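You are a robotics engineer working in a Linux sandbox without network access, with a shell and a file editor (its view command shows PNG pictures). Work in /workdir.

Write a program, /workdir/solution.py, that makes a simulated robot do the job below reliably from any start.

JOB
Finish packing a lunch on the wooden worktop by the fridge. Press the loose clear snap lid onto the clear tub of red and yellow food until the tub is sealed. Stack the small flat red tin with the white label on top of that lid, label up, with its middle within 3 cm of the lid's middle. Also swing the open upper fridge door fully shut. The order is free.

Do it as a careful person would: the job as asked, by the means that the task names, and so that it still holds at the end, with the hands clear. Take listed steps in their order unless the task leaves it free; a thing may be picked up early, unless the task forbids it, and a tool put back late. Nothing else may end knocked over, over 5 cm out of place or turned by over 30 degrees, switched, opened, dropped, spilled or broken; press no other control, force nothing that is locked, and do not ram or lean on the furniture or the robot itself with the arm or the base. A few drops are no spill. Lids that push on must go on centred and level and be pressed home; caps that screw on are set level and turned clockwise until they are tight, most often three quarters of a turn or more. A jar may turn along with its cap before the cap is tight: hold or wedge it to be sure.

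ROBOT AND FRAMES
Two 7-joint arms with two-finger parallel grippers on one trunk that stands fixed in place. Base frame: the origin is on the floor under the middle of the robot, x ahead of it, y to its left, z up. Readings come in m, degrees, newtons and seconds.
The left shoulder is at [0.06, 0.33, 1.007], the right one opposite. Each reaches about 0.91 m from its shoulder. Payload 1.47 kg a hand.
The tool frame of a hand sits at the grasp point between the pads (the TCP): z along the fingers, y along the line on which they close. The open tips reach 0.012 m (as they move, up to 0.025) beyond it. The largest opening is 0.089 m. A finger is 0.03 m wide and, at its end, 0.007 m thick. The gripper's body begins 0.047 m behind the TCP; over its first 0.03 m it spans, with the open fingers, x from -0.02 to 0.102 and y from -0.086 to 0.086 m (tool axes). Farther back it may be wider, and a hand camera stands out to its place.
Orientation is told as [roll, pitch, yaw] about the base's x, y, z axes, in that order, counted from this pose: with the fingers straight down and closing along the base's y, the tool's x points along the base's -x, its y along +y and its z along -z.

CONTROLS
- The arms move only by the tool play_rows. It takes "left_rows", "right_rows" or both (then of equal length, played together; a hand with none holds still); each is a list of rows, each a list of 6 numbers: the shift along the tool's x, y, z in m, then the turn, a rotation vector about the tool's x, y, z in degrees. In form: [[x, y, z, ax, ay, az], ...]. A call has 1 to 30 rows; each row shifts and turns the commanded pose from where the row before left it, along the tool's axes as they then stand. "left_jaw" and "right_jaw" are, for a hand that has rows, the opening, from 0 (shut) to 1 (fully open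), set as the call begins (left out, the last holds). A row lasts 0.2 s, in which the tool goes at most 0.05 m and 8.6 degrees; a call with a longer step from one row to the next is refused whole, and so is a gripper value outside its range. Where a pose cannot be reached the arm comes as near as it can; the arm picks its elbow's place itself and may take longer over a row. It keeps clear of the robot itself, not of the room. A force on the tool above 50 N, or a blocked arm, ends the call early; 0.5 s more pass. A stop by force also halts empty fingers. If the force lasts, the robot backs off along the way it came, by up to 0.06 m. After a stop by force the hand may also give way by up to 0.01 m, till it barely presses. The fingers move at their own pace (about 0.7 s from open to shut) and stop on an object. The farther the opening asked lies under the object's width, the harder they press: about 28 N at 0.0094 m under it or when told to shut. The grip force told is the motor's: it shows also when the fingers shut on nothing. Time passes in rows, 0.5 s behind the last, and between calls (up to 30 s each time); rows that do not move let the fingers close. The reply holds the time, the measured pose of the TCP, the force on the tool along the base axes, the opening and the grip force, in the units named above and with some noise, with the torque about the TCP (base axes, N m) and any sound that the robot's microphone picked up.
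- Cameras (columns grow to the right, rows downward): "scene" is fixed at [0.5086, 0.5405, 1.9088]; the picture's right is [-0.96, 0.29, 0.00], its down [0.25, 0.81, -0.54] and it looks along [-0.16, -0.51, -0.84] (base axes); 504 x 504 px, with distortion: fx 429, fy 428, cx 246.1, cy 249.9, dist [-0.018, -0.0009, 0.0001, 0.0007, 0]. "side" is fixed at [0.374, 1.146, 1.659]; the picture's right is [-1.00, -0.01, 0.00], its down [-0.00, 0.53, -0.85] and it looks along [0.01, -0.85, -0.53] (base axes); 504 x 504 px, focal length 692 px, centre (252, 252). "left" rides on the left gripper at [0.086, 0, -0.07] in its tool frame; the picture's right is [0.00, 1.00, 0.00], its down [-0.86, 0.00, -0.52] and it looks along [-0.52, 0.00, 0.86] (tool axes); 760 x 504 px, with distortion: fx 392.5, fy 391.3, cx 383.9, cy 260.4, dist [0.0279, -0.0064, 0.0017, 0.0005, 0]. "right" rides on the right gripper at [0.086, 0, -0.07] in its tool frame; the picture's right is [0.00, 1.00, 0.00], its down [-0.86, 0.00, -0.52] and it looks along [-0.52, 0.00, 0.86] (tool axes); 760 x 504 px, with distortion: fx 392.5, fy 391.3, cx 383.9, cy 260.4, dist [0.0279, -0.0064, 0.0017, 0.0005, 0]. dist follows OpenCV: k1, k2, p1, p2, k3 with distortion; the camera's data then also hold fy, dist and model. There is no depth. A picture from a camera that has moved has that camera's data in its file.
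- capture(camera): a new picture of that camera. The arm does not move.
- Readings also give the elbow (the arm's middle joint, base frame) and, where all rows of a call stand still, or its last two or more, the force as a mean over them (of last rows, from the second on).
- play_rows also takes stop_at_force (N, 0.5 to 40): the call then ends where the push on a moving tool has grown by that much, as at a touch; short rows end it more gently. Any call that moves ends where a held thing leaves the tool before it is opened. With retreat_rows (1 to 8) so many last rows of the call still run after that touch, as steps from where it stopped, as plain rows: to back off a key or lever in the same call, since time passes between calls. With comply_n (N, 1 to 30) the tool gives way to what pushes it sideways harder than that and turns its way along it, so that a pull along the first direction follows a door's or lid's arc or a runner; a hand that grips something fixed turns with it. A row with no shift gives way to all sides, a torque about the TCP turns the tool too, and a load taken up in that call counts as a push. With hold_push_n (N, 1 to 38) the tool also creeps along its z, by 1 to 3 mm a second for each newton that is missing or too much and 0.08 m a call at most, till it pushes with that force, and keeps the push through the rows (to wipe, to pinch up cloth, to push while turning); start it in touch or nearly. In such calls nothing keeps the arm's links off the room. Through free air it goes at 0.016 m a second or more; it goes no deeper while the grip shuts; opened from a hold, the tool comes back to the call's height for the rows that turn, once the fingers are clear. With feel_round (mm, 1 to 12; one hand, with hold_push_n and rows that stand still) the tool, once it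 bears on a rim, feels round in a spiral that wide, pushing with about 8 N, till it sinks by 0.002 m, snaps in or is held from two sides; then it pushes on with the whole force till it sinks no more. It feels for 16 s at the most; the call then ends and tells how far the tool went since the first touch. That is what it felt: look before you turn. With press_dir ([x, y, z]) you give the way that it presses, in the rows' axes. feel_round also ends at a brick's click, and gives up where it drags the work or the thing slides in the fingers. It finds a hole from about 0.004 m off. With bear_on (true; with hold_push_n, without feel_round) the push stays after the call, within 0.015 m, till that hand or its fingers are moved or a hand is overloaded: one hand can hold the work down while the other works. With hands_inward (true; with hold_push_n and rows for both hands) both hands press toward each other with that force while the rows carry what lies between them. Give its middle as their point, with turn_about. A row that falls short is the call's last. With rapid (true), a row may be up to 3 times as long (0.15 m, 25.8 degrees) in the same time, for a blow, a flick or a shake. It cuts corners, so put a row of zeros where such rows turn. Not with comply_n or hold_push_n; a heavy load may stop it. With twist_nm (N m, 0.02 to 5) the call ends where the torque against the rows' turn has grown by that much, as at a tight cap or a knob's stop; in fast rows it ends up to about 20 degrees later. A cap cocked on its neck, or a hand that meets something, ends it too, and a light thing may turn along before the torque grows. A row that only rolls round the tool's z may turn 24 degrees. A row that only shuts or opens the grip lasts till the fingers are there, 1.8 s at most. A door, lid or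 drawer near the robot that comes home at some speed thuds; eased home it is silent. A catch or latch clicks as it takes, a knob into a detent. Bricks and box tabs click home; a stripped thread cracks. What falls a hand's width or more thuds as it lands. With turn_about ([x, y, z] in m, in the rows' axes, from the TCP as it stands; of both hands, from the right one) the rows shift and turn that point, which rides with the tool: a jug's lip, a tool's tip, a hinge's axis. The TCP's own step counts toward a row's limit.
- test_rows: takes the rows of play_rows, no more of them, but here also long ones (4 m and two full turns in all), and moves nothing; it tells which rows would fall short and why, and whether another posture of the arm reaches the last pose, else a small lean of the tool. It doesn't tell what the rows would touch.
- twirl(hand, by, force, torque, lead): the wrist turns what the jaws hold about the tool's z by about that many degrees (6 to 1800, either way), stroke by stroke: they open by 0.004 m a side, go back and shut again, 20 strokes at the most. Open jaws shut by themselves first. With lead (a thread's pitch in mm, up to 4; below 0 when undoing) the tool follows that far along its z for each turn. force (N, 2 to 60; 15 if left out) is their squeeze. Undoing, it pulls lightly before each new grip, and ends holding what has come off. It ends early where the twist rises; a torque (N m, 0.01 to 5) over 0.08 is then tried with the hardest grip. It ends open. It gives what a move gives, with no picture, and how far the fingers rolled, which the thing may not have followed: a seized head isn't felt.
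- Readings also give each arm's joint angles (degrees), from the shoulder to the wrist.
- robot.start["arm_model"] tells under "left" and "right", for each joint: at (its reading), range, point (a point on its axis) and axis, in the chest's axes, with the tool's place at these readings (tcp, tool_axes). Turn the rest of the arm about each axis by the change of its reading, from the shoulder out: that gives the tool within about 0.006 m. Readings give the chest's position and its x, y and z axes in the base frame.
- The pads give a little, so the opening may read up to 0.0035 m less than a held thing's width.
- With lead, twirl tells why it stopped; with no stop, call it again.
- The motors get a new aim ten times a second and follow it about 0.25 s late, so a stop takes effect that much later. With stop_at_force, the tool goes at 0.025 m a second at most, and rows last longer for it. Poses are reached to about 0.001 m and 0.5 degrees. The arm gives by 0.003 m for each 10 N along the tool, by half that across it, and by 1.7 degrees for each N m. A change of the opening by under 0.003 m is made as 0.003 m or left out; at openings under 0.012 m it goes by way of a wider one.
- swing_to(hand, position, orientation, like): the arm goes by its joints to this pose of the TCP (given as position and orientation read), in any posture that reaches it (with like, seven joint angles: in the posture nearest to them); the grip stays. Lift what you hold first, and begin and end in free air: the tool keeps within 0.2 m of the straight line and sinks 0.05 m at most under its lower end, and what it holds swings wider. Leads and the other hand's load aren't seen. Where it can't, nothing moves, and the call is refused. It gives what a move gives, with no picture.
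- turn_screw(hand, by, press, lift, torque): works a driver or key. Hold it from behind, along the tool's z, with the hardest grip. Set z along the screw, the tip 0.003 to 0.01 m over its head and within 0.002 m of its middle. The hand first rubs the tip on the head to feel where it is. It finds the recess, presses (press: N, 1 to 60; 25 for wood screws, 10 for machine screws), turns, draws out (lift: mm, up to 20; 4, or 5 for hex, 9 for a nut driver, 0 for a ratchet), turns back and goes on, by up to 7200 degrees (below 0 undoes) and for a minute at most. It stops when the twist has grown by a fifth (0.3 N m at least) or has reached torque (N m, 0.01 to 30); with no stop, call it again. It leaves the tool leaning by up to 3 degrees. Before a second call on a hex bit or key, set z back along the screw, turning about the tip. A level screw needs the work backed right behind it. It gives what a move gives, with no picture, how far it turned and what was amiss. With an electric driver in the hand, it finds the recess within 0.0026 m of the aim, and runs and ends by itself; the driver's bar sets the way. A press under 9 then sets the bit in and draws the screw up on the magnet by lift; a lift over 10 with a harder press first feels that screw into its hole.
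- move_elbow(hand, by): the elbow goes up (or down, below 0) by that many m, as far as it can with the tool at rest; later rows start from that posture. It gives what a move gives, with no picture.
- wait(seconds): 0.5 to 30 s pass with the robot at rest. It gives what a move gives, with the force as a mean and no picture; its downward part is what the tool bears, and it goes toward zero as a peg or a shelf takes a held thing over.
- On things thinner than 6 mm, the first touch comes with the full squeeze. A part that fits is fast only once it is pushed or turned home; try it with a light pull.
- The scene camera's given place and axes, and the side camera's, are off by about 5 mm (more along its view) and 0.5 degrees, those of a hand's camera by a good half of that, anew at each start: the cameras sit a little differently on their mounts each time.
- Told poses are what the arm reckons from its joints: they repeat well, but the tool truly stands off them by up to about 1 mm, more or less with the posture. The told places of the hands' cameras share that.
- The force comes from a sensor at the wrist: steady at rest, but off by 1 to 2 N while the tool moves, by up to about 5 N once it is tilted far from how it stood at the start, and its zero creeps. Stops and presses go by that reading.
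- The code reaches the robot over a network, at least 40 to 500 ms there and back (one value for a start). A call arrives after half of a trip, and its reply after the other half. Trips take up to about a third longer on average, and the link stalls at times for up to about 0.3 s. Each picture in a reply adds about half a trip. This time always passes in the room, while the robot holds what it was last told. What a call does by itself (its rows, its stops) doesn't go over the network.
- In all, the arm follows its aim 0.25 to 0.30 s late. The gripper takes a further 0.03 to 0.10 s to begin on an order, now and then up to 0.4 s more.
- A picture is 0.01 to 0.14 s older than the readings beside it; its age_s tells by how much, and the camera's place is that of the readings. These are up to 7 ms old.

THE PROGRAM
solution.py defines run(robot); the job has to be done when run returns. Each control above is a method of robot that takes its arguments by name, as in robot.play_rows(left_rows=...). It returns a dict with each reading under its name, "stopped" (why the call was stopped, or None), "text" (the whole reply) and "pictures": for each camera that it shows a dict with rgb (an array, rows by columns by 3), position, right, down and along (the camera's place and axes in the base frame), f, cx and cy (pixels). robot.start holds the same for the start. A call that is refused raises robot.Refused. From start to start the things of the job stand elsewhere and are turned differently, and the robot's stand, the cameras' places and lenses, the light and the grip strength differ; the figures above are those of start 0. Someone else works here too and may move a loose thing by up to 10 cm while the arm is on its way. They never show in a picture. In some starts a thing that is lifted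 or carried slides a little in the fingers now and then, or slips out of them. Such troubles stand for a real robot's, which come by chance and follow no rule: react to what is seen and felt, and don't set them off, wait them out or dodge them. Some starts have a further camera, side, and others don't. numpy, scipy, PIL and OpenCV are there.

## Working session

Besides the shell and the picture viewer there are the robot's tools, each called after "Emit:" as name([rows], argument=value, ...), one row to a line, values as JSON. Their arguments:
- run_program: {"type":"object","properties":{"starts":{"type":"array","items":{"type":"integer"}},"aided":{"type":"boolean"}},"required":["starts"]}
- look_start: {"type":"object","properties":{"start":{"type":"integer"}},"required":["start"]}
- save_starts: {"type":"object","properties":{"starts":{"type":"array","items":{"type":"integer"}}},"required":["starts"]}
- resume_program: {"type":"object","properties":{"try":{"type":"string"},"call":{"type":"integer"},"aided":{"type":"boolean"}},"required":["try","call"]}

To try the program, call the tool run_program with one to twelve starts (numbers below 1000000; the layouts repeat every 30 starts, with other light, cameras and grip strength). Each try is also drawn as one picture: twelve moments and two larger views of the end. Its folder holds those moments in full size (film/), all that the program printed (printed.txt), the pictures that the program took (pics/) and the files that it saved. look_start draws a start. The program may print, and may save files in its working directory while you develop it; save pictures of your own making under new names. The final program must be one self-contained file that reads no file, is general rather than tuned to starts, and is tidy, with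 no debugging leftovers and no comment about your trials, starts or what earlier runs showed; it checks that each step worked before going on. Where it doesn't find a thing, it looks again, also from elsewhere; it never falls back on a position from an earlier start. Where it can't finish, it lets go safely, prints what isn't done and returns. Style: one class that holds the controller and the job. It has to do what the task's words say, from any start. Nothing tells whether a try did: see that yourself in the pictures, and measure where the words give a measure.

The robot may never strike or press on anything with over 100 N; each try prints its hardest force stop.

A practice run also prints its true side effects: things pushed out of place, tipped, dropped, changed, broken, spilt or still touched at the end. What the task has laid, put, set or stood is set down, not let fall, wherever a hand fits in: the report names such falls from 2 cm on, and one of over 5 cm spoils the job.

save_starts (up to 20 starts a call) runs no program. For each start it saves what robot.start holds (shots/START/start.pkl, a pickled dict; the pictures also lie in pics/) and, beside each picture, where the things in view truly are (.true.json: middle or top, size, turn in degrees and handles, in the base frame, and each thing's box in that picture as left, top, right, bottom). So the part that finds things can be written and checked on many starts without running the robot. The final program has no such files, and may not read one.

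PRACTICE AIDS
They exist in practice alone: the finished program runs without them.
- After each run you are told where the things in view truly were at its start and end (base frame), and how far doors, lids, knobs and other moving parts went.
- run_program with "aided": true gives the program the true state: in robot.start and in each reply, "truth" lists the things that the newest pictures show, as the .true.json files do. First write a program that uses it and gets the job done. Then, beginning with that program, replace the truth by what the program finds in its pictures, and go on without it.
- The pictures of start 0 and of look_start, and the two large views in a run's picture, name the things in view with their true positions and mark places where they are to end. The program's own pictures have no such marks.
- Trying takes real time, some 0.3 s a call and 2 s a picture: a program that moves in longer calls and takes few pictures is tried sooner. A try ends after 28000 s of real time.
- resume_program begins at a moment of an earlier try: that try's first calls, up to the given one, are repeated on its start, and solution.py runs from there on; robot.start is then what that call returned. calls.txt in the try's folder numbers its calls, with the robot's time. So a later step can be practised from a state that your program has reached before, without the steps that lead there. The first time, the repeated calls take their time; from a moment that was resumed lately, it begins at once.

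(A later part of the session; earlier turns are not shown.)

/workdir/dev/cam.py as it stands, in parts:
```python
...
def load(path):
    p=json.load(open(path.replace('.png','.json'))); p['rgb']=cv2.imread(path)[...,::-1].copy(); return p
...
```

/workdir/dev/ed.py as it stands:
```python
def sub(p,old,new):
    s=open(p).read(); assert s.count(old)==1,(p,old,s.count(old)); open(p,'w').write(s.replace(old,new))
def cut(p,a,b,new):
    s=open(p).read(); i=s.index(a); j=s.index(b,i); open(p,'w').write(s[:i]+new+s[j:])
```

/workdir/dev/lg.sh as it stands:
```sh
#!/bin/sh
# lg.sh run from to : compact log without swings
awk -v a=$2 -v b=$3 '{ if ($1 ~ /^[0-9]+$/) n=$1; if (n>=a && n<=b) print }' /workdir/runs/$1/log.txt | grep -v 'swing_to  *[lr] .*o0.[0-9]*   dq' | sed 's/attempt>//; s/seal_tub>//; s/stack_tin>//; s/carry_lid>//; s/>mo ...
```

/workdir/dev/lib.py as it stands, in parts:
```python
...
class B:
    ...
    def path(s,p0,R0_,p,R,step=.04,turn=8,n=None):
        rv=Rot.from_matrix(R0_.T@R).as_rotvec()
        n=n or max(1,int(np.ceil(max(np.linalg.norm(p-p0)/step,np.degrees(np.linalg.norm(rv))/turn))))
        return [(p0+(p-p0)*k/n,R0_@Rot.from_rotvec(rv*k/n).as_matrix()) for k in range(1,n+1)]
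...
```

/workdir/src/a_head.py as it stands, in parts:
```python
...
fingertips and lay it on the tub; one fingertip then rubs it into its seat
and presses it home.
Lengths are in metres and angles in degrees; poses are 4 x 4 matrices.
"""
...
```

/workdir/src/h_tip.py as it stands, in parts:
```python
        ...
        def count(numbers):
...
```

Emit:
run_program(starts=[423,427,428,435,436,442], aided=true)

```text
start 423: the program ran to its end; ended at 876 s after 373 calls; force stops 0; side effects: none; picture: runs/072_start423/film.png
truly, at the start (base frame, m): fridge door middle [0.634, -0.587, 1.262], turned to 35.0 degrees (shut 0.0, open 112.0); food tub middle [0.473, 0.319, 0.927], turned -136.0 degrees; tea tin middle [0.588, 0.229, 0.913], turned 178.0 degrees; lid middle [0.297, 0.368, 0.905], turned 45.0 degrees; caddy lid middle [0.697, 0.279, 0.968], turned 45.0 degrees; bin bag roll middle [0.569, 0.421, 0.922], turned 135.0 degrees; tea bag caddy middle [0.697, 0.279, 0.931], turned 45.0 degrees
truly, at the end (base frame, m): fridge door middle [0.72, -0.436, 1.262], turned to 0.0 degrees (shut 0.0, open 112.0); food tub middle [0.474, 0.319, 0.927], turned -136.0 degrees; tea tin middle [0.473, 0.32, 0.97], turned 42.0 degrees; lid middle [0.474, 0.319, 0.952], turned 44.0 degrees; bin bag roll middle [0.569, 0.421, 0.922], turned 135.0 degrees; caddy lid middle [0.697, 0.279, 0.968], turned 45.0 degrees; tea bag caddy middle [0.697, 0.279, 0.931], turned 45.0 degrees
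truly, parts that move: fridge door turns from 0 (shut) to 112 (open) degrees: 35 at the start, -0 to 35 on the way, 0 at the end; warming drawer knob turns from 0 (shut) to 80 (open) degrees: -0 at the start, -0 to -0 on the way, -0 at the end; contact grill dial turns from 0 (shut) to 160 (open) degrees: 0 at the start, 0 to 0 on the way, 0 at the end
let go at call 112 [0.523, 0.216, 0.913] -178.0 tilt 0  -> True tin call 121 [0.523, 0.216, 0.913] tilt 0
let go at call 140 [0.535, 0.157, 0.951] -163.0 tilt 76  -> True tin call 210 [0.535, 0.182, 0.913] tilt 0
let go at call 232 [0.49, 0.159, 0.933] -119.0 tilt 90  -> True tin call 272 [0.49, 0.16, 0.913] tilt 0
let go at call 295 [0.512, 0.112, 0.933] 41.0 tilt 90  -> True tin call 335 [0.513, 0.112, 0.913] tilt 0

start 427: the program ran to its end; ended at 581 s after 266 calls; force stops 0; side effects: none; picture: runs/072_start427/film.png
truly, at the start (base frame, m): fridge door middle [0.669, -0.622, 1.262], turned to 35.0 degrees (shut 0.0, open 112.0); food tub middle [0.453, 0.199, 0.927], turned -53.0 degrees; tea tin middle [0.602, 0.094, 0.913], turned -101.0 degrees; lid middle [0.332, 0.332, 0.905], turned 45.0 degrees
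truly, at the end (base frame, m): fridge door middle [0.755, -0.471, 1.262], turned to 0.0 degrees (shut 0.0, open 112.0); food tub middle [0.532, 0.206, 0.927], turned -53.0 degrees; tea tin middle [0.533, 0.206, 0.97], turned -122.0 degrees; lid middle [0.532, 0.206, 0.952], turned -53.0 degrees; bin bag roll middle [0.63, 0.36, 0.922], turned 135.0 degrees; utensil unit top drawer middle [0.505, 0.346, 0.767], slid to 0.0 (shut 0.0, open 0.384)
truly, parts that move: fridge door turns from 0 (shut) to 112 (open) degrees: 35 at the start, -0 to 35 on the way, 0 at the end; utensil unit top drawer slides from 0 (shut) to 384 (open) mm: 0 at the start, 0 to 0 on the way, 0 at the end; kettle lid turns from 0 (shut) to 82 (open) degrees: -0 at the start, -0 to -0 on the way, -0 at the end; minute timer knob turns from 0 (shut) to 300 (open) degrees: 0 at the start, 0 to 0 on the way, 0 at the end; contact grill dial turns from 0 (shut) to 160 (open) degrees: 0 at the start, 0 to 0 on the way, 0 at the end; warming drawer knob turns from 0 (shut) to 80 (open) degrees: -0 at the start, -0 to -0 on the way, -0 at the end; utensil unit middle drawer slides from 0 (shut) to 384 (open) mm: 0 at the start, 0 to 0 on the way, 0 at the end; contact grill lid turns from 0 (shut) to 98 (open) degrees: -0 at the start, -0 to -0 on the way, -0 at the end
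let go at call 184 [0.596, 0.05, 0.933] 56.0 tilt 90  -> True tin call 222 [0.597, 0.048, 0.913] tilt 0
no set-up

start 428: the program ran to its end; ended at 1151 s after 426 calls; force stops 0; side effects: none; picture: runs/072_start428/film.png
truly, at the start (base frame, m): fridge door middle [0.704, -0.657, 1.262], turned to 35.0 degrees (shut 0.0, open 112.0); food tub middle [0.537, 0.201, 0.927], turned 107.0 degrees; tea tin middle [0.617, -0.053, 0.913], turned -7.0 degrees; lid middle [0.368, 0.297, 0.905], turned 45.0 degrees; caddy lid middle [0.781, 0.13, 0.968], turned 45.0 degrees; bin bag roll middle [0.654, 0.271, 0.922], turned 135.0 degrees; tea bag caddy middle [0.781, 0.13, 0.931], turned 45.0 degrees
truly, at the end (base frame, m): fridge door middle [0.791, -0.506, 1.262], turned to 0.0 degrees (shut 0.0, open 112.0); food tub middle [0.536, 0.199, 0.927], turned 107.0 degrees; tea tin middle [0.536, 0.199, 0.97], turned 113.0 degrees; lid middle [0.536, 0.199, 0.952], turned 107.0 degrees; bin bag roll middle [0.654, 0.271, 0.922], turned 135.0 degrees
truly, parts that move: fridge door turns from 0 (shut) to 112 (open) degrees: 35 at the start, -0 to 35 on the way, 0 at the end
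let go at call 110 [0.68, 0.027, 0.923] 3.0 tilt 90  -> True tin call 163 [0.641, 0.045, 0.913] tilt 0
let go at call 184 [0.575, 0.017, 0.913] -125.0 tilt 0  -> True tin call 193 [0.575, 0.017, 0.913] tilt 0
let go at call 214 [0.562, 0.046, 0.913] -117.0 tilt 0  -> True tin call 223 [0.562, 0.046, 0.913] tilt 0
let go at call 242 [0.604, 0.093, 0.933] 5.0 tilt 90  -> True tin call 304 [0.627, 0.076, 0.913] tilt 0
let go at call 324 [0.504, 0.063, 0.923] -120.0 tilt 90  -> True tin call 388 [0.56, 0.042, 0.913] tilt 0

start 435: the program ran to its end; ended at 740 s after 328 calls; force stops 0; side effects: herb tin on the floor; herb tin was dropped, not set down; picture: runs/072_start435/film.png
truly, at the start (base frame, m): fridge door middle [0.634, -0.587, 1.262], turned to 35.0 degrees (shut 0.0, open 112.0); food tub middle [0.444, 0.318, 0.927], turned -138.0 degrees; tea tin middle [0.612, 0.112, 0.913], turned -134.0 degrees; lid middle [0.297, 0.368, 0.905], turned 45.0 degrees; caddy lid middle [0.692, 0.284, 0.968], turned 45.0 degrees; tea bag caddy middle [0.692, 0.284, 0.931], turned 45.0 degrees
truly, at the end (base frame, m): fridge door middle [0.72, -0.436, 1.262], turned to 0.0 degrees (shut 0.0, open 112.0); food tub middle [0.445, 0.317, 0.927], turned -138.0 degrees; tea tin middle [0.664, 0.231, 0.013], turned -107.0 degrees; lid middle [0.445, 0.317, 0.952], turned 42.0 degrees; bin bag roll middle [0.564, 0.426, 0.922], turned 135.0 degrees; caddy lid middle [0.692, 0.284, 0.968], turned 45.0 degrees; tea bag caddy middle [0.692, 0.284, 0.931], turned 45.0 degrees; utensil unit top drawer middle [0.469, 0.381, 0.767], slid to 0.0 (shut 0.0, open 0.384)
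truly, parts that move: fridge door turns from 0 (shut) to 112 (open) degrees: 35 at the start, -0 to 35 on the way, 0 at the end; utensil unit top drawer slides from 0 (shut) to 384 (open) mm: 0 at the start, 0 to 0 on the way, 0 at the end; minute timer knob turns from 0 (shut) to 300 (open) degrees: 0 at the start, 0 to 0 on the way, 0 at the end; warming drawer knob turns from 0 (shut) to 80 (open) degrees: 0 at the start, 0 to 0 on the way, 0 at the end; utensil unit middle drawer slides from 0 (shut) to 384 (open) mm: 0 at the start, 0 to 0 on the way, 0 at the end; contact grill lid turns from 0 (shut) to 98 (open) degrees: -0 at the start, -0 to -0 on the way, -0 at the end
Setback (seal): the lid is no longer where it was
let go at call 144 [0.664, 0.231, 0.013] -107.0 tilt 0  -> True tin call 170 [0.664, 0.231, 0.013] tilt 0
Setback (stack the tin): the lid or the tin could not be measured
Setback (stack the tin): the lid or the tin could not be measured
Setback (stack the tin): the lid or the tin could not be measured
NOT DONE (stack the tin): the lid or the tin could not be measured

start 436: the program ran to its end; ended at 1105 s after 448 calls; force stops 0; side effects: none; picture: runs/072_start436/film.png
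truly, at the start (base frame, m): fridge door middle [0.669, -0.622, 1.262], turned to 35.0 degrees (shut 0.0, open 112.0); food tub middle [0.491, 0.269, 0.927], turned -145.0 degrees; tea tin middle [0.663, 0.156, 0.913], turned 157.0 degrees; lid middle [0.332, 0.332, 0.905], turned 45.0 degrees; caddy lid middle [0.726, 0.25, 0.968], turned 45.0 degrees
truly, at the end (base frame, m): fridge door middle [0.755, -0.471, 1.262], turned to 0.0 degrees (shut 0.0, open 112.0); food tub middle [0.493, 0.269, 0.927], turned -145.0 degrees; tea tin middle [0.494, 0.269, 0.97], turned -46.0 degrees; lid middle [0.493, 0.269, 0.952], turned 35.0 degrees; bin bag roll middle [0.598, 0.392, 0.922], turned 135.0 degrees; caddy lid middle [0.727, 0.252, 0.968], turned 45.0 degrees; utensil unit top drawer middle [0.505, 0.346, 0.767], slid to 0.0 (shut 0.0, open 0.384)
truly, parts that move: fridge door turns from 0 (shut) to 112 (open) degrees: 35 at the start, -0 to 35 on the way, 0 at the end; utensil unit top drawer slides from 0 (shut) to 384 (open) mm: 0 at the start, 0 to 0 on the way, 0 at the end; minute timer knob turns from 0 (shut) to 300 (open) degrees: 0 at the start, 0 to 0 on the way, 0 at the end; utensil unit middle drawer slides from 0 (shut) to 384 (open) mm: 0 at the start, 0 to 0 on the way, 0 at the end
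let go at call 113 [0.609, 0.189, 0.923] 63.0 tilt 90Setback (turn): the tin was not caught
  -> True tin call 204 [0.559, 0.154, 0.913] tilt 0
let go at call 224 [0.59, 0.183, 0.913] -172.0 tilt 180  -> True tin call 296 [0.592, 0.168, 0.913] tilt 0
let go at call 316 [0.621, 0.194, 0.913] -97.0 tilt 180  -> True tin call 410 [0.581, 0.152, 0.913] tilt 0

start 442: the program ran to its end; ended at 1447 s after 546 calls; force stops 0; side effects: none; picture: runs/072_start442/film.png
truly, at the start (base frame, m): fridge door middle [0.669, -0.622, 1.262], turned to 35.0 degrees (shut 0.0, open 112.0); food tub middle [0.519, 0.283, 0.927], turned 129.0 degrees; tea tin middle [0.604, 0.08, 0.913], turned 16.0 degrees; lid middle [0.332, 0.332, 0.905], turned 45.0 degrees
truly, at the end (base frame, m): fridge door middle [0.755, -0.471, 1.262], turned to 0.0 degrees (shut 0.0, open 112.0); food tub middle [0.521, 0.281, 0.927], turned 129.0 degrees; tea tin middle [0.521, 0.282, 0.97], turned 141.0 degrees; lid middle [0.521, 0.281, 0.952], turned -51.0 degrees; bin bag roll middle [0.616, 0.374, 0.922], turned 135.0 degrees; utensil unit top drawer middle [0.505, 0.346, 0.767], slid to 0.0 (shut 0.0, open 0.384); caddy lid middle [0.746, 0.235, 0.968], turned 44.0 degrees
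truly, parts that move: fridge door turns from 0 (shut) to 112 (open) degrees: 35 at the start, -0 to 35 on the way, 0 at the end; utensil unit top drawer slides from 0 (shut) to 384 (open) mm: 0 at the start, 0 to 0 on the way, 0 at the end; minute timer knob turns from 0 (shut) to 300 (open) degrees: 0 at the start, 0 to 0 on the way, 0 at the end; contact grill dial turns from 0 (shut) to 160 (open) degrees: 0 at the start, 0 to 0 on the way, 0 at the end; utensil unit middle drawer slides from 0 (shut) to 384 (open) mm: 0 at the start, 0 to 0 on the way, 0 at the end; contact grill lid turns from 0 (shut) to 98 (open) degrees: -0 at the start, -0 to -0 on the way, -0 at the end; warming drawer knob turns from 0 (shut) to 80 (open) degrees: 0 at the start, 0 to 0 on the way, 0 at the end
let go at call 114 [0.555, 0.124, 0.986] -8.0 tilt 90  -> True tin call 185 [0.559, 0.098, 0.913] tilt 0
set-up: the tin is no longer where it was
let go at call 197 [0.559, 0.098, 0.913] -47.0 tilt 0  -> True tin call 208 [0.559, 0.098, 0.913] tilt 0
let go at call 228 [0.548, 0.096, 0.913] -66.0 tilt 0  -> True tin call 237 [0.548, 0.096, 0.913] tilt 0
set-up: the tin was not caught
let go at call 251 [0.626, 0.061, 0.913] -65.0 tilt 0  -> True tin call 263 [0.626, 0.061, 0.913] tilt 0
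let go at call 283 [0.596, 0.08, 0.961] -104.0 tilt 83  -> True tin call 358 [0.598, 0.01, 0.913] tilt 0
let go at call 381 [0.631, 0.099, 0.913] -177.0 tilt 0  -> True tin call 390 [0.631, 0.099, 0.913] tilt 0
let go at call 413 [0.657, 0.175, 0.913] 65.0 tilt 180  -> True tin call 508 [0.632, 0.146, 0.913] tilt 0
```

```bash
cd /workdir; cp dev/final_v2.py solution.py; F() { sed 's/tub \[[^]]*\] [-0-9.]* t[0-9]* //; s/ lid \[.*//; s/turn_label_up>//; s/g>roll_tin>//' | cut -c1-130; }; echo == 435; dev/lg.sh 072_start435 133 144 200 | grep -v 'search\|refine' | F; echo == 436; dev/lg.sh 072_start436 120 160 200 | grep -v 'search\|refine\|fit up\|its end\|survey>look\|set_jaw' | F | head -24; python - <<'EOF'
import pickle
for r in ('072_start436','072_start442'):
    d=pickle.load(open(f'/workdir/runs/{r}/data.pkl','rb')); last=None
    for p in d['log']:
        c=p['truth'].get('caddy lid',{}).get('centre')
        if c!=last: print(r,p['n'],p['tag'][-50:],c); last=c
EOF
```

```text
== 435
134 tip>take_tin left tin [0.612,0.112,0.913] -134.0 t0
135 t247 tip>take_tin><genexpr>>feel_way {'stop_at_force': 5} l [0.6066,0.1161,0.9628] F[-0.2,-0.2,-0.2] o0.0775   
136 t250 tip>take_tin><genexpr>>feel_way {'stop_at_force': 5} l [0.6067,0.1159,0.9297] F[0.0,-0.2,0.1] o0.0775   
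137 t252 tip>take_tin  l [0.6066,0.116,0.9298] F[-0.2,0.1,0.5] o0.0659   
138 t258 tip  l [0.5822,0.0892,1.0003] F[0.2,-0.1,-0.5] o0.0659   
139 t260 tip>set_jaw  l [0.5822,0.0893,1.0003] F[0.2,-0.1,0.1] o0.0861  thud 
140 t262 tip  l [0.5818,0.0882,1.0797] F[0.2,-0.1,-0.1] o0.0861   
141 t264 tip>look>set_jaw  l [0.5819,0.0884,1.0799] F[0.2,-0.2,-0.1] o0.0000   
143 tip>look left tin [0.664,0.231,0.013] -107.0 t0 [0.0,0.026]
144 tip scene tin [0.664,0.231,0.013] -107.0 t0 [0.0,0.026]
== 436
122 survey>find_things>align_scene scene tin [0.609,0.189,0.923] 63.0 t90
   # fit tin on its side [0.6101 0.1906 0.9   ] -118.7 sum 55.0 mean 0.87
124 look left tin [0.609,0.189,0.923] 63.0 t90
128 look left tin [0.609,0.189,0.923] 63.0 t90
131 look left tin [0.609,0.189,0.923] 63.0 t90
   # fit tin on its side [0.6098 0.191  0.9   ] -117.5 sum 89.9 mean 0.80
133 t284 slide>lower {'stop_at_force': 3} l [0.6099,0.1908,0.9703] F[-0.7,-0.3,0.3] o0.0000 STOP 15 (left hand)
134 t289 slide {'hold_push_n': 3} l [0.5895,0.1512,0.9704] F[0.4,0.3,2.9] o0.0000   
135 t291 slide>stand_back  l [0.589,0.1508,1.0474] F[-0.9,-0.4,-0.3] o0.0000   
145 slide>stand_back>survey>find_things>align_scene scene tin [0.589,0.15,0.923] 63.0 t90
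   # fit tin on its side [0.5898 0.1508 0.9   ] -116.1 sum 54.9 mean 0.86
147 look left tin [0.589,0.15,0.923] 63.0 t90
151 look left tin [0.589,0.15,0.923] 63.0 t90
154 look left tin [0.589,0.15,0.923] 63.0 t90
   # fit tin on its side [0.59   0.1516 0.9   ] -117.4 sum 88.4 mean 0.78
   # roll tin on its side left [-0. 12. 90.] [0.605 0.168 1.002] tilt 75 spin 75
158 t354 take_tin><genexpr>>feel_way {'stop_at_force': 5} l [0.5985,0.1467,0.9693] F[-0.6,-0.1,-0.1] o0.0781   
159 t356 take_tin><genexpr>>feel_way {'stop_at_force': 5} l [0.5982,0.1471,0.9352] F[-0.4,-0.3,-0.3] o0.0781   
160 t358 take_tin  l [0.5982,0.1471,0.9352] F[-0.4,-0.2,-0.3] o0.0540   
072_start436 1 attempt>find_worktop>glance>capture [0.726, 0.25, 0.968]
072_start436 112 tip>look>capture [0.727, 0.252, 0.968]
072_start442 5 attempt>survey>look>capture [0.743, 0.232, 0.968]
072_start442 412 tip>look>capture [0.746, 0.235, 0.968]
```

```bash
cd /workdir; python - <<'EOF'
import sys; sys.path.insert(0,'dev')
from ed import *
sub('src/a_head.py','''and presses it home.
Lengths''','''and presses it home. A tin that has tipped over is rolled label up again.
Lengths''')
EOF
cat src/*.py > solution.py; python -m py_compile solution.py; cp solution.py dev/final_v3.py; rm -rf src_v3; cp -r src src_v3
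python - <<'EOF'
import ast,re,collections
s=open('/workdir/solution.py').read(); t=ast.parse(s)
words=collections.Counter(re.findall(r'\w+',s))
names=[n.name for n in ast.walk(t) if isinstance(n,(ast.FunctionDef,ast.ClassDef))]
names+=[x.id for n in t.body if isinstance(n,ast.Assign) for x in ast.walk(n.targets[0]) if isinstance(x,ast.Name)]
names+=[a.asname or a.name for n in t.body if isinstance(n,(ast.Import,ast.ImportFrom)) for a in n.names]
print('unused:',[n for n in names if words[n]<2])
for f in ast.walk(t):
    if isinstance(f,ast.FunctionDef):
        st={x.id for x in ast.walk(f) if isinstance(x,ast.Name) and isinstance(x.ctx,ast.Store)}|{a.arg for a in f.args.args}
        ld={x.id for x in ast.walk(f) if isinstance(x,ast.Name) and isinstance(x.ctx,ast.Load)}
        u=st-ld-{'_','self'}
        if u: print(f.name,u)
print('lines',s.count('\n'),'longest',max(map(len,s.split('\n'))),'prints',s.count('print('),'bad',re.findall(r'truth|open\(|pickle|imwrite|trial|debug',s))
EOF
diff dev/final_v2.py solution.py | grep -v '^>' | head -70
```

```text
unused: ['__init__']
lines 1595 longest 120 prints 2 bad []
5c5
< and presses it home.
---
13c13
< from scipy.optimize import least_squares
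---
32a33,35
35a39,40
171a177,184
198,200c211,213
< def best_of(pairs):
<     """Of pairs of something and its score, the one that scores highest."""
<     return max(pairs, key=lambda pair: pair[1])
---
223a237
224a239
853c868,876
<         places = [(middle, 0.36)]
---
858,859c881,882
<             self.note(tin=tin)
<         return len(found) == 4 and score > LEAST_SCORE["tin"]
---
879c902
<                 seen, self.surveyed = True, self.find_things(pictures)
---
1342a1366,1375
1349c1382
<         best, best_merit = None, -np.inf
---
1352,1366c1385,1392
<             holds = np.array([self.astride_tin(quarter, lean) for lean in leans])
<             paths = np.concatenate(np.array(carries)[None] @ holds[:, None, None])
<             postures, able = self.postures(hand, paths)
<             body = self.body(hand, postures, width + TIN_PLAY)
<             beside = self.room_gap(body[:, :-1], boxes).min(1)
<             gap = np.min([beside, self.own_gap(hand, body).min(1) + 0.01,
<                           self.room_gap(body[:, :, :-FINGER_SPHERES], self.obstacles()).min(1)], axis=0)
<             effort = np.add.outer(1.5e-4 * np.abs(leans), 1e-5 * np.abs(spins)).ravel()
<             effort += 0.002 * (quarter % 2) + 0.003 * (hand == "right")
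<             merit = np.where(able & (beside > room) & (gap > -0.004), np.minimum(gap, 0.012) - effort, -np.inf)
<             if merit.max() > best_merit:
<                 lean, spin = divmod(merit.argmax(), len(spins))
<                 best = dict(hand=hand, width=width, hold=holds[lean], yaw=yaw_of(tin) + spins[spin])
<                 best_merit = merit.max()
<         return best
---
1381c1407
<         hand, tin = plan["hand"], self.things["tin"]
---
1386c1412,1413
<         self.expect("tin", [self.capture(hand)], within=0.006)
---
1430a1458
1442a1471,1566
```

Emit:
run_program(starts=[1024,1025,1026,1027,1028,1029,1030,1031,1032,1033,1034,1035])

```text
start 1024: the program ran to its end; ended at 312 s after 172 calls; force stops 0; side effects: none; picture: runs/073_start1024/film.png
truly, at the start (base frame, m): fridge door middle [0.634, -0.587, 1.262], turned to 35.0 degrees (shut 0.0, open 112.0); food tub middle [0.46, 0.239, 0.927], turned 124.0 degrees; tea tin middle [0.607, 0.129, 0.913], turned -45.0 degrees; lid middle [0.297, 0.368, 0.905], turned 45.0 degrees; bin bag roll middle [0.586, 0.345, 0.922], turned 135.0 degrees; caddy lid middle [0.713, 0.203, 0.968], turned 45.0 degrees
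truly, at the end (base frame, m): fridge door middle [0.72, -0.436, 1.262], turned to 0.0 degrees (shut 0.0, open 112.0); food tub middle [0.463, 0.238, 0.927], turned 124.0 degrees; tea tin middle [0.466, 0.241, 0.97], turned -44.0 degrees; lid middle [0.463, 0.238, 0.952], turned -55.0 degrees; bin bag roll middle [0.586, 0.345, 0.922], turned 135.0 degrees; utensil unit top drawer middle [0.469, 0.381, 0.767], slid to 0.0 (shut 0.0, open 0.384); caddy lid middle [0.713, 0.203, 0.968], turned 45.0 degrees; tea bag caddy middle [0.713, 0.203, 0.931], turned 45.0 degrees
truly, parts that move: fridge door turns from 0 (shut) to 112 (open) degrees: 35 at the start, -0 to 35 on the way, 0 at the end; utensil unit top drawer slides from 0 (shut) to 384 (open) mm: 0 at the start, 0 to 0 on the way, 0 at the end; utensil unit middle drawer slides from 0 (shut) to 384 (open) mm: 0 at the start, 0 to 0 on the way, 0 at the end; contact grill lid turns from 0 (shut) to 98 (open) degrees: -0 at the start, -0 to -0 on the way, -0 at the end; minute timer knob turns from 0 (shut) to 300 (open) degrees: 0 at the start, 0 to 0 on the way, 0 at the end

start 1025: the program ran to its end; ended at 420 s after 226 calls; force stops 0; side effects: none; picture: runs/073_start1025/film.png
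truly, at the start (base frame, m): fridge door middle [0.634, -0.587, 1.262], turned to 35.0 degrees (shut 0.0, open 112.0); food tub middle [0.461, 0.25, 0.927], turned 101.0 degrees; tea tin middle [0.653, 0.213, 0.913], turned -47.0 degrees; lid middle [0.297, 0.368, 0.905], turned 45.0 degrees
truly, at the end (base frame, m): fridge door middle [0.72, -0.436, 1.262], turned to 0.0 degrees (shut 0.0, open 112.0); food tub middle [0.488, 0.324, 0.927], turned 101.0 degrees; tea tin middle [0.49, 0.323, 0.97], turned -47.0 degrees; lid middle [0.488, 0.324, 0.952], turned 100.0 degrees; bin bag roll middle [0.633, 0.392, 0.922], turned 135.0 degrees; utensil unit top drawer middle [0.469, 0.381, 0.767], slid to 0.0 (shut 0.0, open 0.384)
truly, parts that move: fridge door turns from 0 (shut) to 112 (open) degrees: 35 at the start, -0 to 35 on the way, 0 at the end; utensil unit top drawer slides from 0 (shut) to 384 (open) mm: 0 at the start, 0 to 0 on the way, 0 at the end; minute timer knob turns from 0 (shut) to 300 (open) degrees: 0 at the start, 0 to 0 on the way, 0 at the end; utensil unit middle drawer slides from 0 (shut) to 384 (open) mm: 0 at the start, 0 to 0 on the way, 0 at the end; contact grill lid turns from 0 (shut) to 98 (open) degrees: -0 at the start, -0 to -0 on the way, -0 at the end; contact grill dial turns from 0 (shut) to 160 (open) degrees: 0 at the start, 0 to 0 on the way, 0 at the end

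start 1026: the program ran to its end; ended at 234 s after 129 calls; force stops 0; side effects: none; picture: runs/073_start1026/film.png
truly, at the start (base frame, m): fridge door middle [0.669, -0.622, 1.262], turned to 35.0 degrees (shut 0.0, open 112.0); food tub middle [0.489, 0.239, 0.927], turned -149.0 degrees; tea tin middle [0.588, -0.014, 0.913], turned 121.0 degrees; lid middle [0.332, 0.332, 0.905], turned 45.0 degrees; caddy lid middle [0.73, 0.246, 0.968], turned 45.0 degrees
truly, at the end (base frame, m): fridge door middle [0.755, -0.471, 1.262], turned to 0.0 degrees (shut 0.0, open 112.0); food tub middle [0.489, 0.238, 0.927], turned -148.0 degrees; tea tin middle [0.488, 0.237, 0.97], turned 120.0 degrees; lid middle [0.489, 0.238, 0.952], turned 32.0 degrees; bin bag roll middle [0.603, 0.387, 0.922], turned 135.0 degrees; caddy lid middle [0.73, 0.246, 0.968], turned 45.0 degrees
truly, parts that move: fridge door turns from 0 (shut) to 112 (open) degrees: 35 at the start, -0 to 35 on the way, 0 at the end; warming drawer knob turns from 0 (shut) to 80 (open) degrees: -0 at the start, -0 to -0 on the way, -0 at the end; contact grill lid turns from 0 (shut) to 98 (open) degrees: -0 at the start, -0 to -0 on the way, -0 at the end

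start 1027: the program ran to its end; ended at 268 s after 134 calls; force stops 0; side effects: none; picture: runs/073_start1027/film.png
truly, at the start (base frame, m): fridge door middle [0.669, -0.622, 1.262], turned to 35.0 degrees (shut 0.0, open 112.0); food tub middle [0.453, 0.199, 0.927], turned -53.0 degrees; tea tin middle [0.602, 0.094, 0.913], turned -101.0 degrees; lid middle [0.332, 0.332, 0.905], turned 45.0 degrees; bin bag roll middle [0.63, 0.36, 0.922], turned 135.0 degrees; caddy lid middle [0.757, 0.218, 0.968], turned 45.0 degrees
truly, at the end (base frame, m): fridge door middle [0.755, -0.471, 1.262], turned to 0.0 degrees (shut 0.0, open 112.0); food tub middle [0.451, 0.2, 0.927], turned -53.0 degrees; tea tin middle [0.452, 0.201, 0.97], turned -102.0 degrees; lid middle [0.451, 0.2, 0.952], turned 127.0 degrees; bin bag roll middle [0.63, 0.36, 0.922], turned 135.0 degrees; utensil unit top drawer middle [0.505, 0.346, 0.767], slid to 0.0 (shut 0.0, open 0.384)
truly, parts that move: fridge door turns from 0 (shut) to 112 (open) degrees: 35 at the start, -0 to 35 on the way, 0 at the end; utensil unit top drawer slides from 0 (shut) to 384 (open) mm: 0 at the start, 0 to 0 on the way, 0 at the end; minute timer knob turns from 0 (shut) to 300 (open) degrees: 0 at the start, 0 to 0 on the way, 0 at the end; contact grill dial turns from 0 (shut) to 160 (open) degrees: 0 at the start, 0 to 0 on the way, 0 at the end; warming drawer knob turns from 0 (shut) to 80 (open) degrees: 0 at the start, 0 to 0 on the way, 0 at the end; grill knob turns from 0 (shut) to 160 (open) degrees: -0 at the start, -0 to -0 on the way, -0 at the end; utensil unit middle drawer slides from 0 (shut) to 384 (open) mm: 0 at the start, 0 to 0 on the way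, 0 at the end

start 1028: the program ran to its end; ended at 314 s after 182 calls; force stops 0; side effects: none; picture: runs/073_start1028/film.png
truly, at the start (base frame, m): fridge door middle [0.704, -0.657, 1.262], turned to 35.0 degrees (shut 0.0, open 112.0); food tub middle [0.537, 0.201, 0.927], turned 107.0 degrees; tea tin middle [0.617, -0.053, 0.913], turned -7.0 degrees; lid middle [0.368, 0.297, 0.905], turned 45.0 degrees; bin bag roll middle [0.654, 0.271, 0.922], turned 135.0 degrees
truly, at the end (base frame, m): fridge door middle [0.791, -0.506, 1.262], turned to 0.0 degrees (shut 0.0, open 112.0); food tub middle [0.51, 0.262, 0.927], turned 113.0 degrees; tea tin middle [0.51, 0.261, 0.97], turned -12.0 degrees; lid middle [0.51, 0.262, 0.952], turned 113.0 degrees; bin bag roll middle [0.654, 0.271, 0.922], turned 135.0 degrees
truly, parts that move: fridge door turns from 0 (shut) to 112 (open) degrees: 35 at the start, -0 to 35 on the way, 0 at the end; kettle lid turns from 0 (shut) to 82 (open) degrees: -0 at the start, -0 to -0 on the way, -0 at the end; minute timer knob turns from 0 (shut) to 300 (open) degrees: 0 at the start, 0 to 0 on the way, 0 at the end; warming drawer knob turns from 0 (shut) to 80 (open) degrees: -0 at the start, -0 to -0 on the way, -0 at the end; utensil unit middle drawer slides from 0 (shut) to 384 (open) mm: 0 at the start, 0 to 0 on the way, 0 at the end; grill knob turns from 0 (shut) to 160 (open) degrees: -0 at the start, -0 to -0 on the way, -0 at the end; contact grill dial turns from 0 (shut) to 160 (open) degrees: 0 at the start, 0 to 0 on the way, 0 at the end

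start 1029: the program ran to its end; ended at 216 s after 130 calls; force stops 0; side effects: none; picture: runs/073_start1029/film.png
truly, at the start (base frame, m): fridge door middle [0.669, -0.622, 1.262], turned to 35.0 degrees (shut 0.0, open 112.0); food tub middle [0.477, 0.204, 0.927], turned 112.0 degrees; tea tin middle [0.608, 0.008, 0.913], turned 163.0 degrees; lid middle [0.332, 0.332, 0.905], turned 45.0 degrees; bin bag roll middle [0.619, 0.308, 0.922], turned 135.0 degrees; caddy lid middle [0.746, 0.166, 0.968], turned 45.0 degrees; tea bag caddy middle [0.746, 0.166, 0.931], turned 45.0 degrees
truly, at the end (base frame, m): fridge door middle [0.755, -0.471, 1.262], turned to 0.0 degrees (shut 0.0, open 112.0); food tub middle [0.477, 0.203, 0.927], turned 112.0 degrees; tea tin middle [0.478, 0.203, 0.97], turned 162.0 degrees; lid middle [0.477, 0.203, 0.952], turned 112.0 degrees; bin bag roll middle [0.619, 0.308, 0.922], turned 135.0 degrees
truly, parts that move: fridge door turns from 0 (shut) to 112 (open) degrees: 35 at the start, -0 to 35 on the way, 0 at the end

start 1030: the program ran to its end; ended at 350 s after 173 calls; force stops 0; side effects: none; picture: runs/073_start1030/film.png
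truly, at the start (base frame, m): fridge door middle [0.669, -0.622, 1.262], turned to 35.0 degrees (shut 0.0, open 112.0); food tub middle [0.515, 0.24, 0.927], turned 119.0 degrees; tea tin middle [0.653, 0.112, 0.913], turned -8.0 degrees; lid middle [0.332, 0.332, 0.905], turned 45.0 degrees
truly, at the end (base frame, m): fridge door middle [0.755, -0.471, 1.262], turned to 0.0 degrees (shut 0.0, open 112.0); food tub middle [0.518, 0.24, 0.927], turned 119.0 degrees; tea tin middle [0.518, 0.239, 0.97], turned -9.0 degrees; lid middle [0.518, 0.24, 0.952], turned -60.0 degrees; bin bag roll middle [0.677, 0.366, 0.922], turned 135.0 degrees; utensil unit top drawer middle [0.505, 0.346, 0.767], slid to 0.0 (shut 0.0, open 0.384)
truly, parts that move: fridge door turns from 0 (shut) to 112 (open) degrees: 35 at the start, -0 to 35 on the way, 0 at the end; utensil unit top drawer slides from 0 (shut) to 384 (open) mm: 0 at the start, 0 to 0 on the way, 0 at the end; minute timer knob turns from 0 (shut) to 300 (open) degrees: 0 at the start, 0 to 0 on the way, 0 at the end; contact grill dial turns from 0 (shut) to 160 (open) degrees: 0 at the start, 0 to 0 on the way, 0 at the end; warming drawer knob turns from 0 (shut) to 80 (open) degrees: -0 at the start, -0 to -0 on the way, -0 at the end; utensil unit middle drawer slides from 0 (shut) to 384 (open) mm: 0 at the start, 0 to 0 on the way, 0 at the end; contact grill lid turns from 0 (shut) to 98 (open) degrees: -0 at the start, -0 to -0 on the way, -0 at the end

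start 1031: the program ran to its end; ended at 272 s after 157 calls; force stops 0; side effects: none; picture: runs/073_start1031/film.png
truly, at the start (base frame, m): fridge door middle [0.669, -0.693, 1.262], turned to 35.0 degrees (shut 0.0, open 112.0); food tub middle [0.525, 0.124, 0.927], turned -150.0 degrees; tea tin middle [0.635, -0.068, 0.913], turned 8.0 degrees; lid middle [0.332, 0.262, 0.905], turned 45.0 degrees; caddy lid middle [0.747, 0.158, 0.968], turned 45.0 degrees; bin bag roll middle [0.62, 0.3, 0.922], turned 135.0 degrees; tea bag caddy middle [0.747, 0.158, 0.931], turned 45.0 degrees
truly, at the end (base frame, m): fridge door middle [0.755, -0.542, 1.262], turned to 0.0 degrees (shut 0.0, open 112.0); food tub middle [0.526, 0.124, 0.927], turned -150.0 degrees; tea tin middle [0.528, 0.124, 0.97], turned 7.0 degrees; lid middle [0.526, 0.124, 0.952], turned 31.0 degrees; bin bag roll middle [0.62, 0.3, 0.922], turned 135.0 degrees
truly, parts that move: fridge door turns from 0 (shut) to 112 (open) degrees: 35 at the start, -0 to 35 on the way, 0 at the end
Setback (stack the tin): the fingers met something beside the tin

start 1032: the program ran to its end; ended at 288 s after 173 calls; force stops 0; side effects: none; picture: runs/073_start1032/film.png
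truly, at the start (base frame, m): fridge door middle [0.704, -0.657, 1.262], turned to 35.0 degrees (shut 0.0, open 112.0); food tub middle [0.541, 0.23, 0.927], turned 76.0 degrees; tea tin middle [0.689, 0.046, 0.913], turned 99.0 degrees; lid middle [0.368, 0.297, 0.905], turned 45.0 degrees
truly, at the end (base frame, m): fridge door middle [0.791, -0.506, 1.262], turned to 0.0 degrees (shut 0.0, open 112.0); food tub middle [0.505, 0.182, 0.927], turned 76.0 degrees; tea tin middle [0.505, 0.18, 0.97], turned 99.0 degrees; lid middle [0.505, 0.182, 0.952], turned 75.0 degrees; bin bag roll middle [0.711, 0.329, 0.922], turned 135.0 degrees; utensil unit top drawer middle [0.54, 0.311, 0.767], slid to 0.0 (shut 0.0, open 0.384)
truly, parts that move: fridge door turns from 0 (shut) to 112 (open) degrees: 35 at the start, -0 to 35 on the way, 0 at the end; utensil unit top drawer slides from 0 (shut) to 384 (open) mm: 0 at the start, 0 to 0 on the way, 0 at the end; utensil unit middle drawer slides from 0 (shut) to 384 (open) mm: 0 at the start, 0 to 0 on the way, 0 at the end; contact grill lid turns from 0 (shut) to 98 (open) degrees: -0 at the start, -0 to -0 on the way, -0 at the end

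start 1033: the program ran to its end; ended at 226 s after 133 calls; force stops 0; side effects: none; picture: runs/073_start1033/film.png
truly, at the start (base frame, m): fridge door middle [0.669, -0.622, 1.262], turned to 35.0 degrees (shut 0.0, open 112.0); food tub middle [0.53, 0.133, 0.927], turned 138.0 degrees; tea tin middle [0.694, 0.085, 0.913], turned 37.0 degrees; lid middle [0.332, 0.332, 0.905], turned 45.0 degrees
truly, at the end (base frame, m): fridge door middle [0.755, -0.471, 1.262], turned to 0.0 degrees (shut 0.0, open 112.0); food tub middle [0.531, 0.132, 0.927], turned 138.0 degrees; tea tin middle [0.532, 0.133, 0.97], turned 36.0 degrees; lid middle [0.531, 0.132, 0.952], turned -43.0 degrees; bin bag roll middle [0.67, 0.358, 0.922], turned 135.0 degrees
truly, parts that move: fridge door turns from 0 (shut) to 112 (open) degrees: 35 at the start, -0 to 35 on the way, 0 at the end; minute timer knob turns from 0 (shut) to 300 (open) degrees: 0 at the start, 0 to 0 on the way, 0 at the end; warming drawer knob turns from 0 (shut) to 80 (open) degrees: 0 at the start, 0 to 0 on the way, 0 at the end

start 1034: the program ran to its end; ended at 266 s after 152 calls; force stops 0; side effects: none; picture: runs/073_start1034/film.png
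truly, at the start (base frame, m): fridge door middle [0.669, -0.693, 1.262], turned to 35.0 degrees (shut 0.0, open 112.0); food tub middle [0.523, 0.163, 0.927], turned -48.0 degrees; tea tin middle [0.634, 0.027, 0.913], turned 102.0 degrees; lid middle [0.332, 0.262, 0.905], turned 45.0 degrees; bin bag roll middle [0.634, 0.285, 0.922], turned 135.0 degrees; caddy lid middle [0.762, 0.143, 0.968], turned 45.0 degrees
truly, at the end (base frame, m): fridge door middle [0.755, -0.542, 1.262], turned to 0.0 degrees (shut 0.0, open 112.0); food tub middle [0.524, 0.163, 0.927], turned -48.0 degrees; tea tin middle [0.525, 0.163, 0.97], turned 103.0 degrees; lid middle [0.524, 0.163, 0.952], turned 131.0 degrees; bin bag roll middle [0.634, 0.285, 0.922], turned 135.0 degrees
truly, parts that move: fridge door turns from 0 (shut) to 112 (open) degrees: 35 at the start, -0 to 35 on the way, 0 at the end; utensil unit middle drawer slides from 0 (shut) to 384 (open) mm: 0 at the start, 0 to 0 on the way, 0 at the end
Setback (seal the tub): the lid is no longer where it was

start 1035: the program ran to its end; ended at 248 s after 132 calls; force stops 0; side effects: none; picture: runs/073_start1035/film.png
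truly, at the start (base frame, m): fridge door middle [0.634, -0.587, 1.262], turned to 35.0 degrees (shut 0.0, open 112.0); food tub middle [0.444, 0.318, 0.927], turned -138.0 degrees; tea tin middle [0.612, 0.112, 0.913], turned -134.0 degrees; lid middle [0.297, 0.368, 0.905], turned 45.0 degrees; caddy lid middle [0.692, 0.284, 0.968], turned 45.0 degrees; bin bag roll middle [0.564, 0.426, 0.922], turned 135.0 degrees; tea bag caddy middle [0.692, 0.284, 0.931], turned 45.0 degrees
truly, at the end (base frame, m): fridge door middle [0.72, -0.436, 1.262], turned to 0.0 degrees (shut 0.0, open 112.0); food tub middle [0.443, 0.317, 0.927], turned -138.0 degrees; tea tin middle [0.445, 0.318, 0.97], turned -134.0 degrees; lid middle [0.443, 0.317, 0.952], turned 43.0 degrees; bin bag roll middle [0.564, 0.426, 0.922], turned 135.0 degrees; caddy lid middle [0.692, 0.284, 0.968], turned 45.0 degrees; tea bag caddy middle [0.692, 0.284, 0.931], turned 45.0 degrees
truly, parts that move: fridge door turns from 0 (shut) to 112 (open) degrees: 35 at the start, -0 to 35 on the way, 0 at the end; contact grill lid turns from 0 (shut) to 98 (open) degrees: -0 at the start, -0 to -0 on the way, -0 at the end; minute timer knob turns from 0 (shut) to 300 (open) degrees: 0 at the start, 0 to 0 on the way, 0 at the end; warming drawer knob turns from 0 (shut) to 80 (open) degrees: -0 at the start, -0 to -0 on the way, -0 at the end; contact grill dial turns from 0 (shut) to 160 (open) degrees: 0 at the start, 0 to 0 on the way, 0 at the end
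```

```bash
cd /workdir; cmp solution.py dev/final_v3.py && echo clean; python - <<'EOF'
import cv2,glob,numpy as np
ims=[]
for st in range(1024,1036):
    a=cv2.imread(sorted(glob.glob(f'runs/073_start{st}/pics/*_left.png'))[-1])[0:330,190:570]
    f=cv2.imread(f'runs/073_start{st}/film.png')[600:1000,120:520]
    im=np.hstack([cv2.resize(a,(253,220),interpolation=cv2.INTER_AREA),cv2.resize(f,(220,220),interpolation=cv2.INTER_AREA)])
    cv2.putText(im,str(st),(4,16),0,.6,(255,0,0),2); ims.append(im)
cv2.imwrite('/tmp/m.png',np.vstack([np.hstack(ims[i:i+3]) for i in range(0,12,3)]))
EOF
```

```text
clean
```

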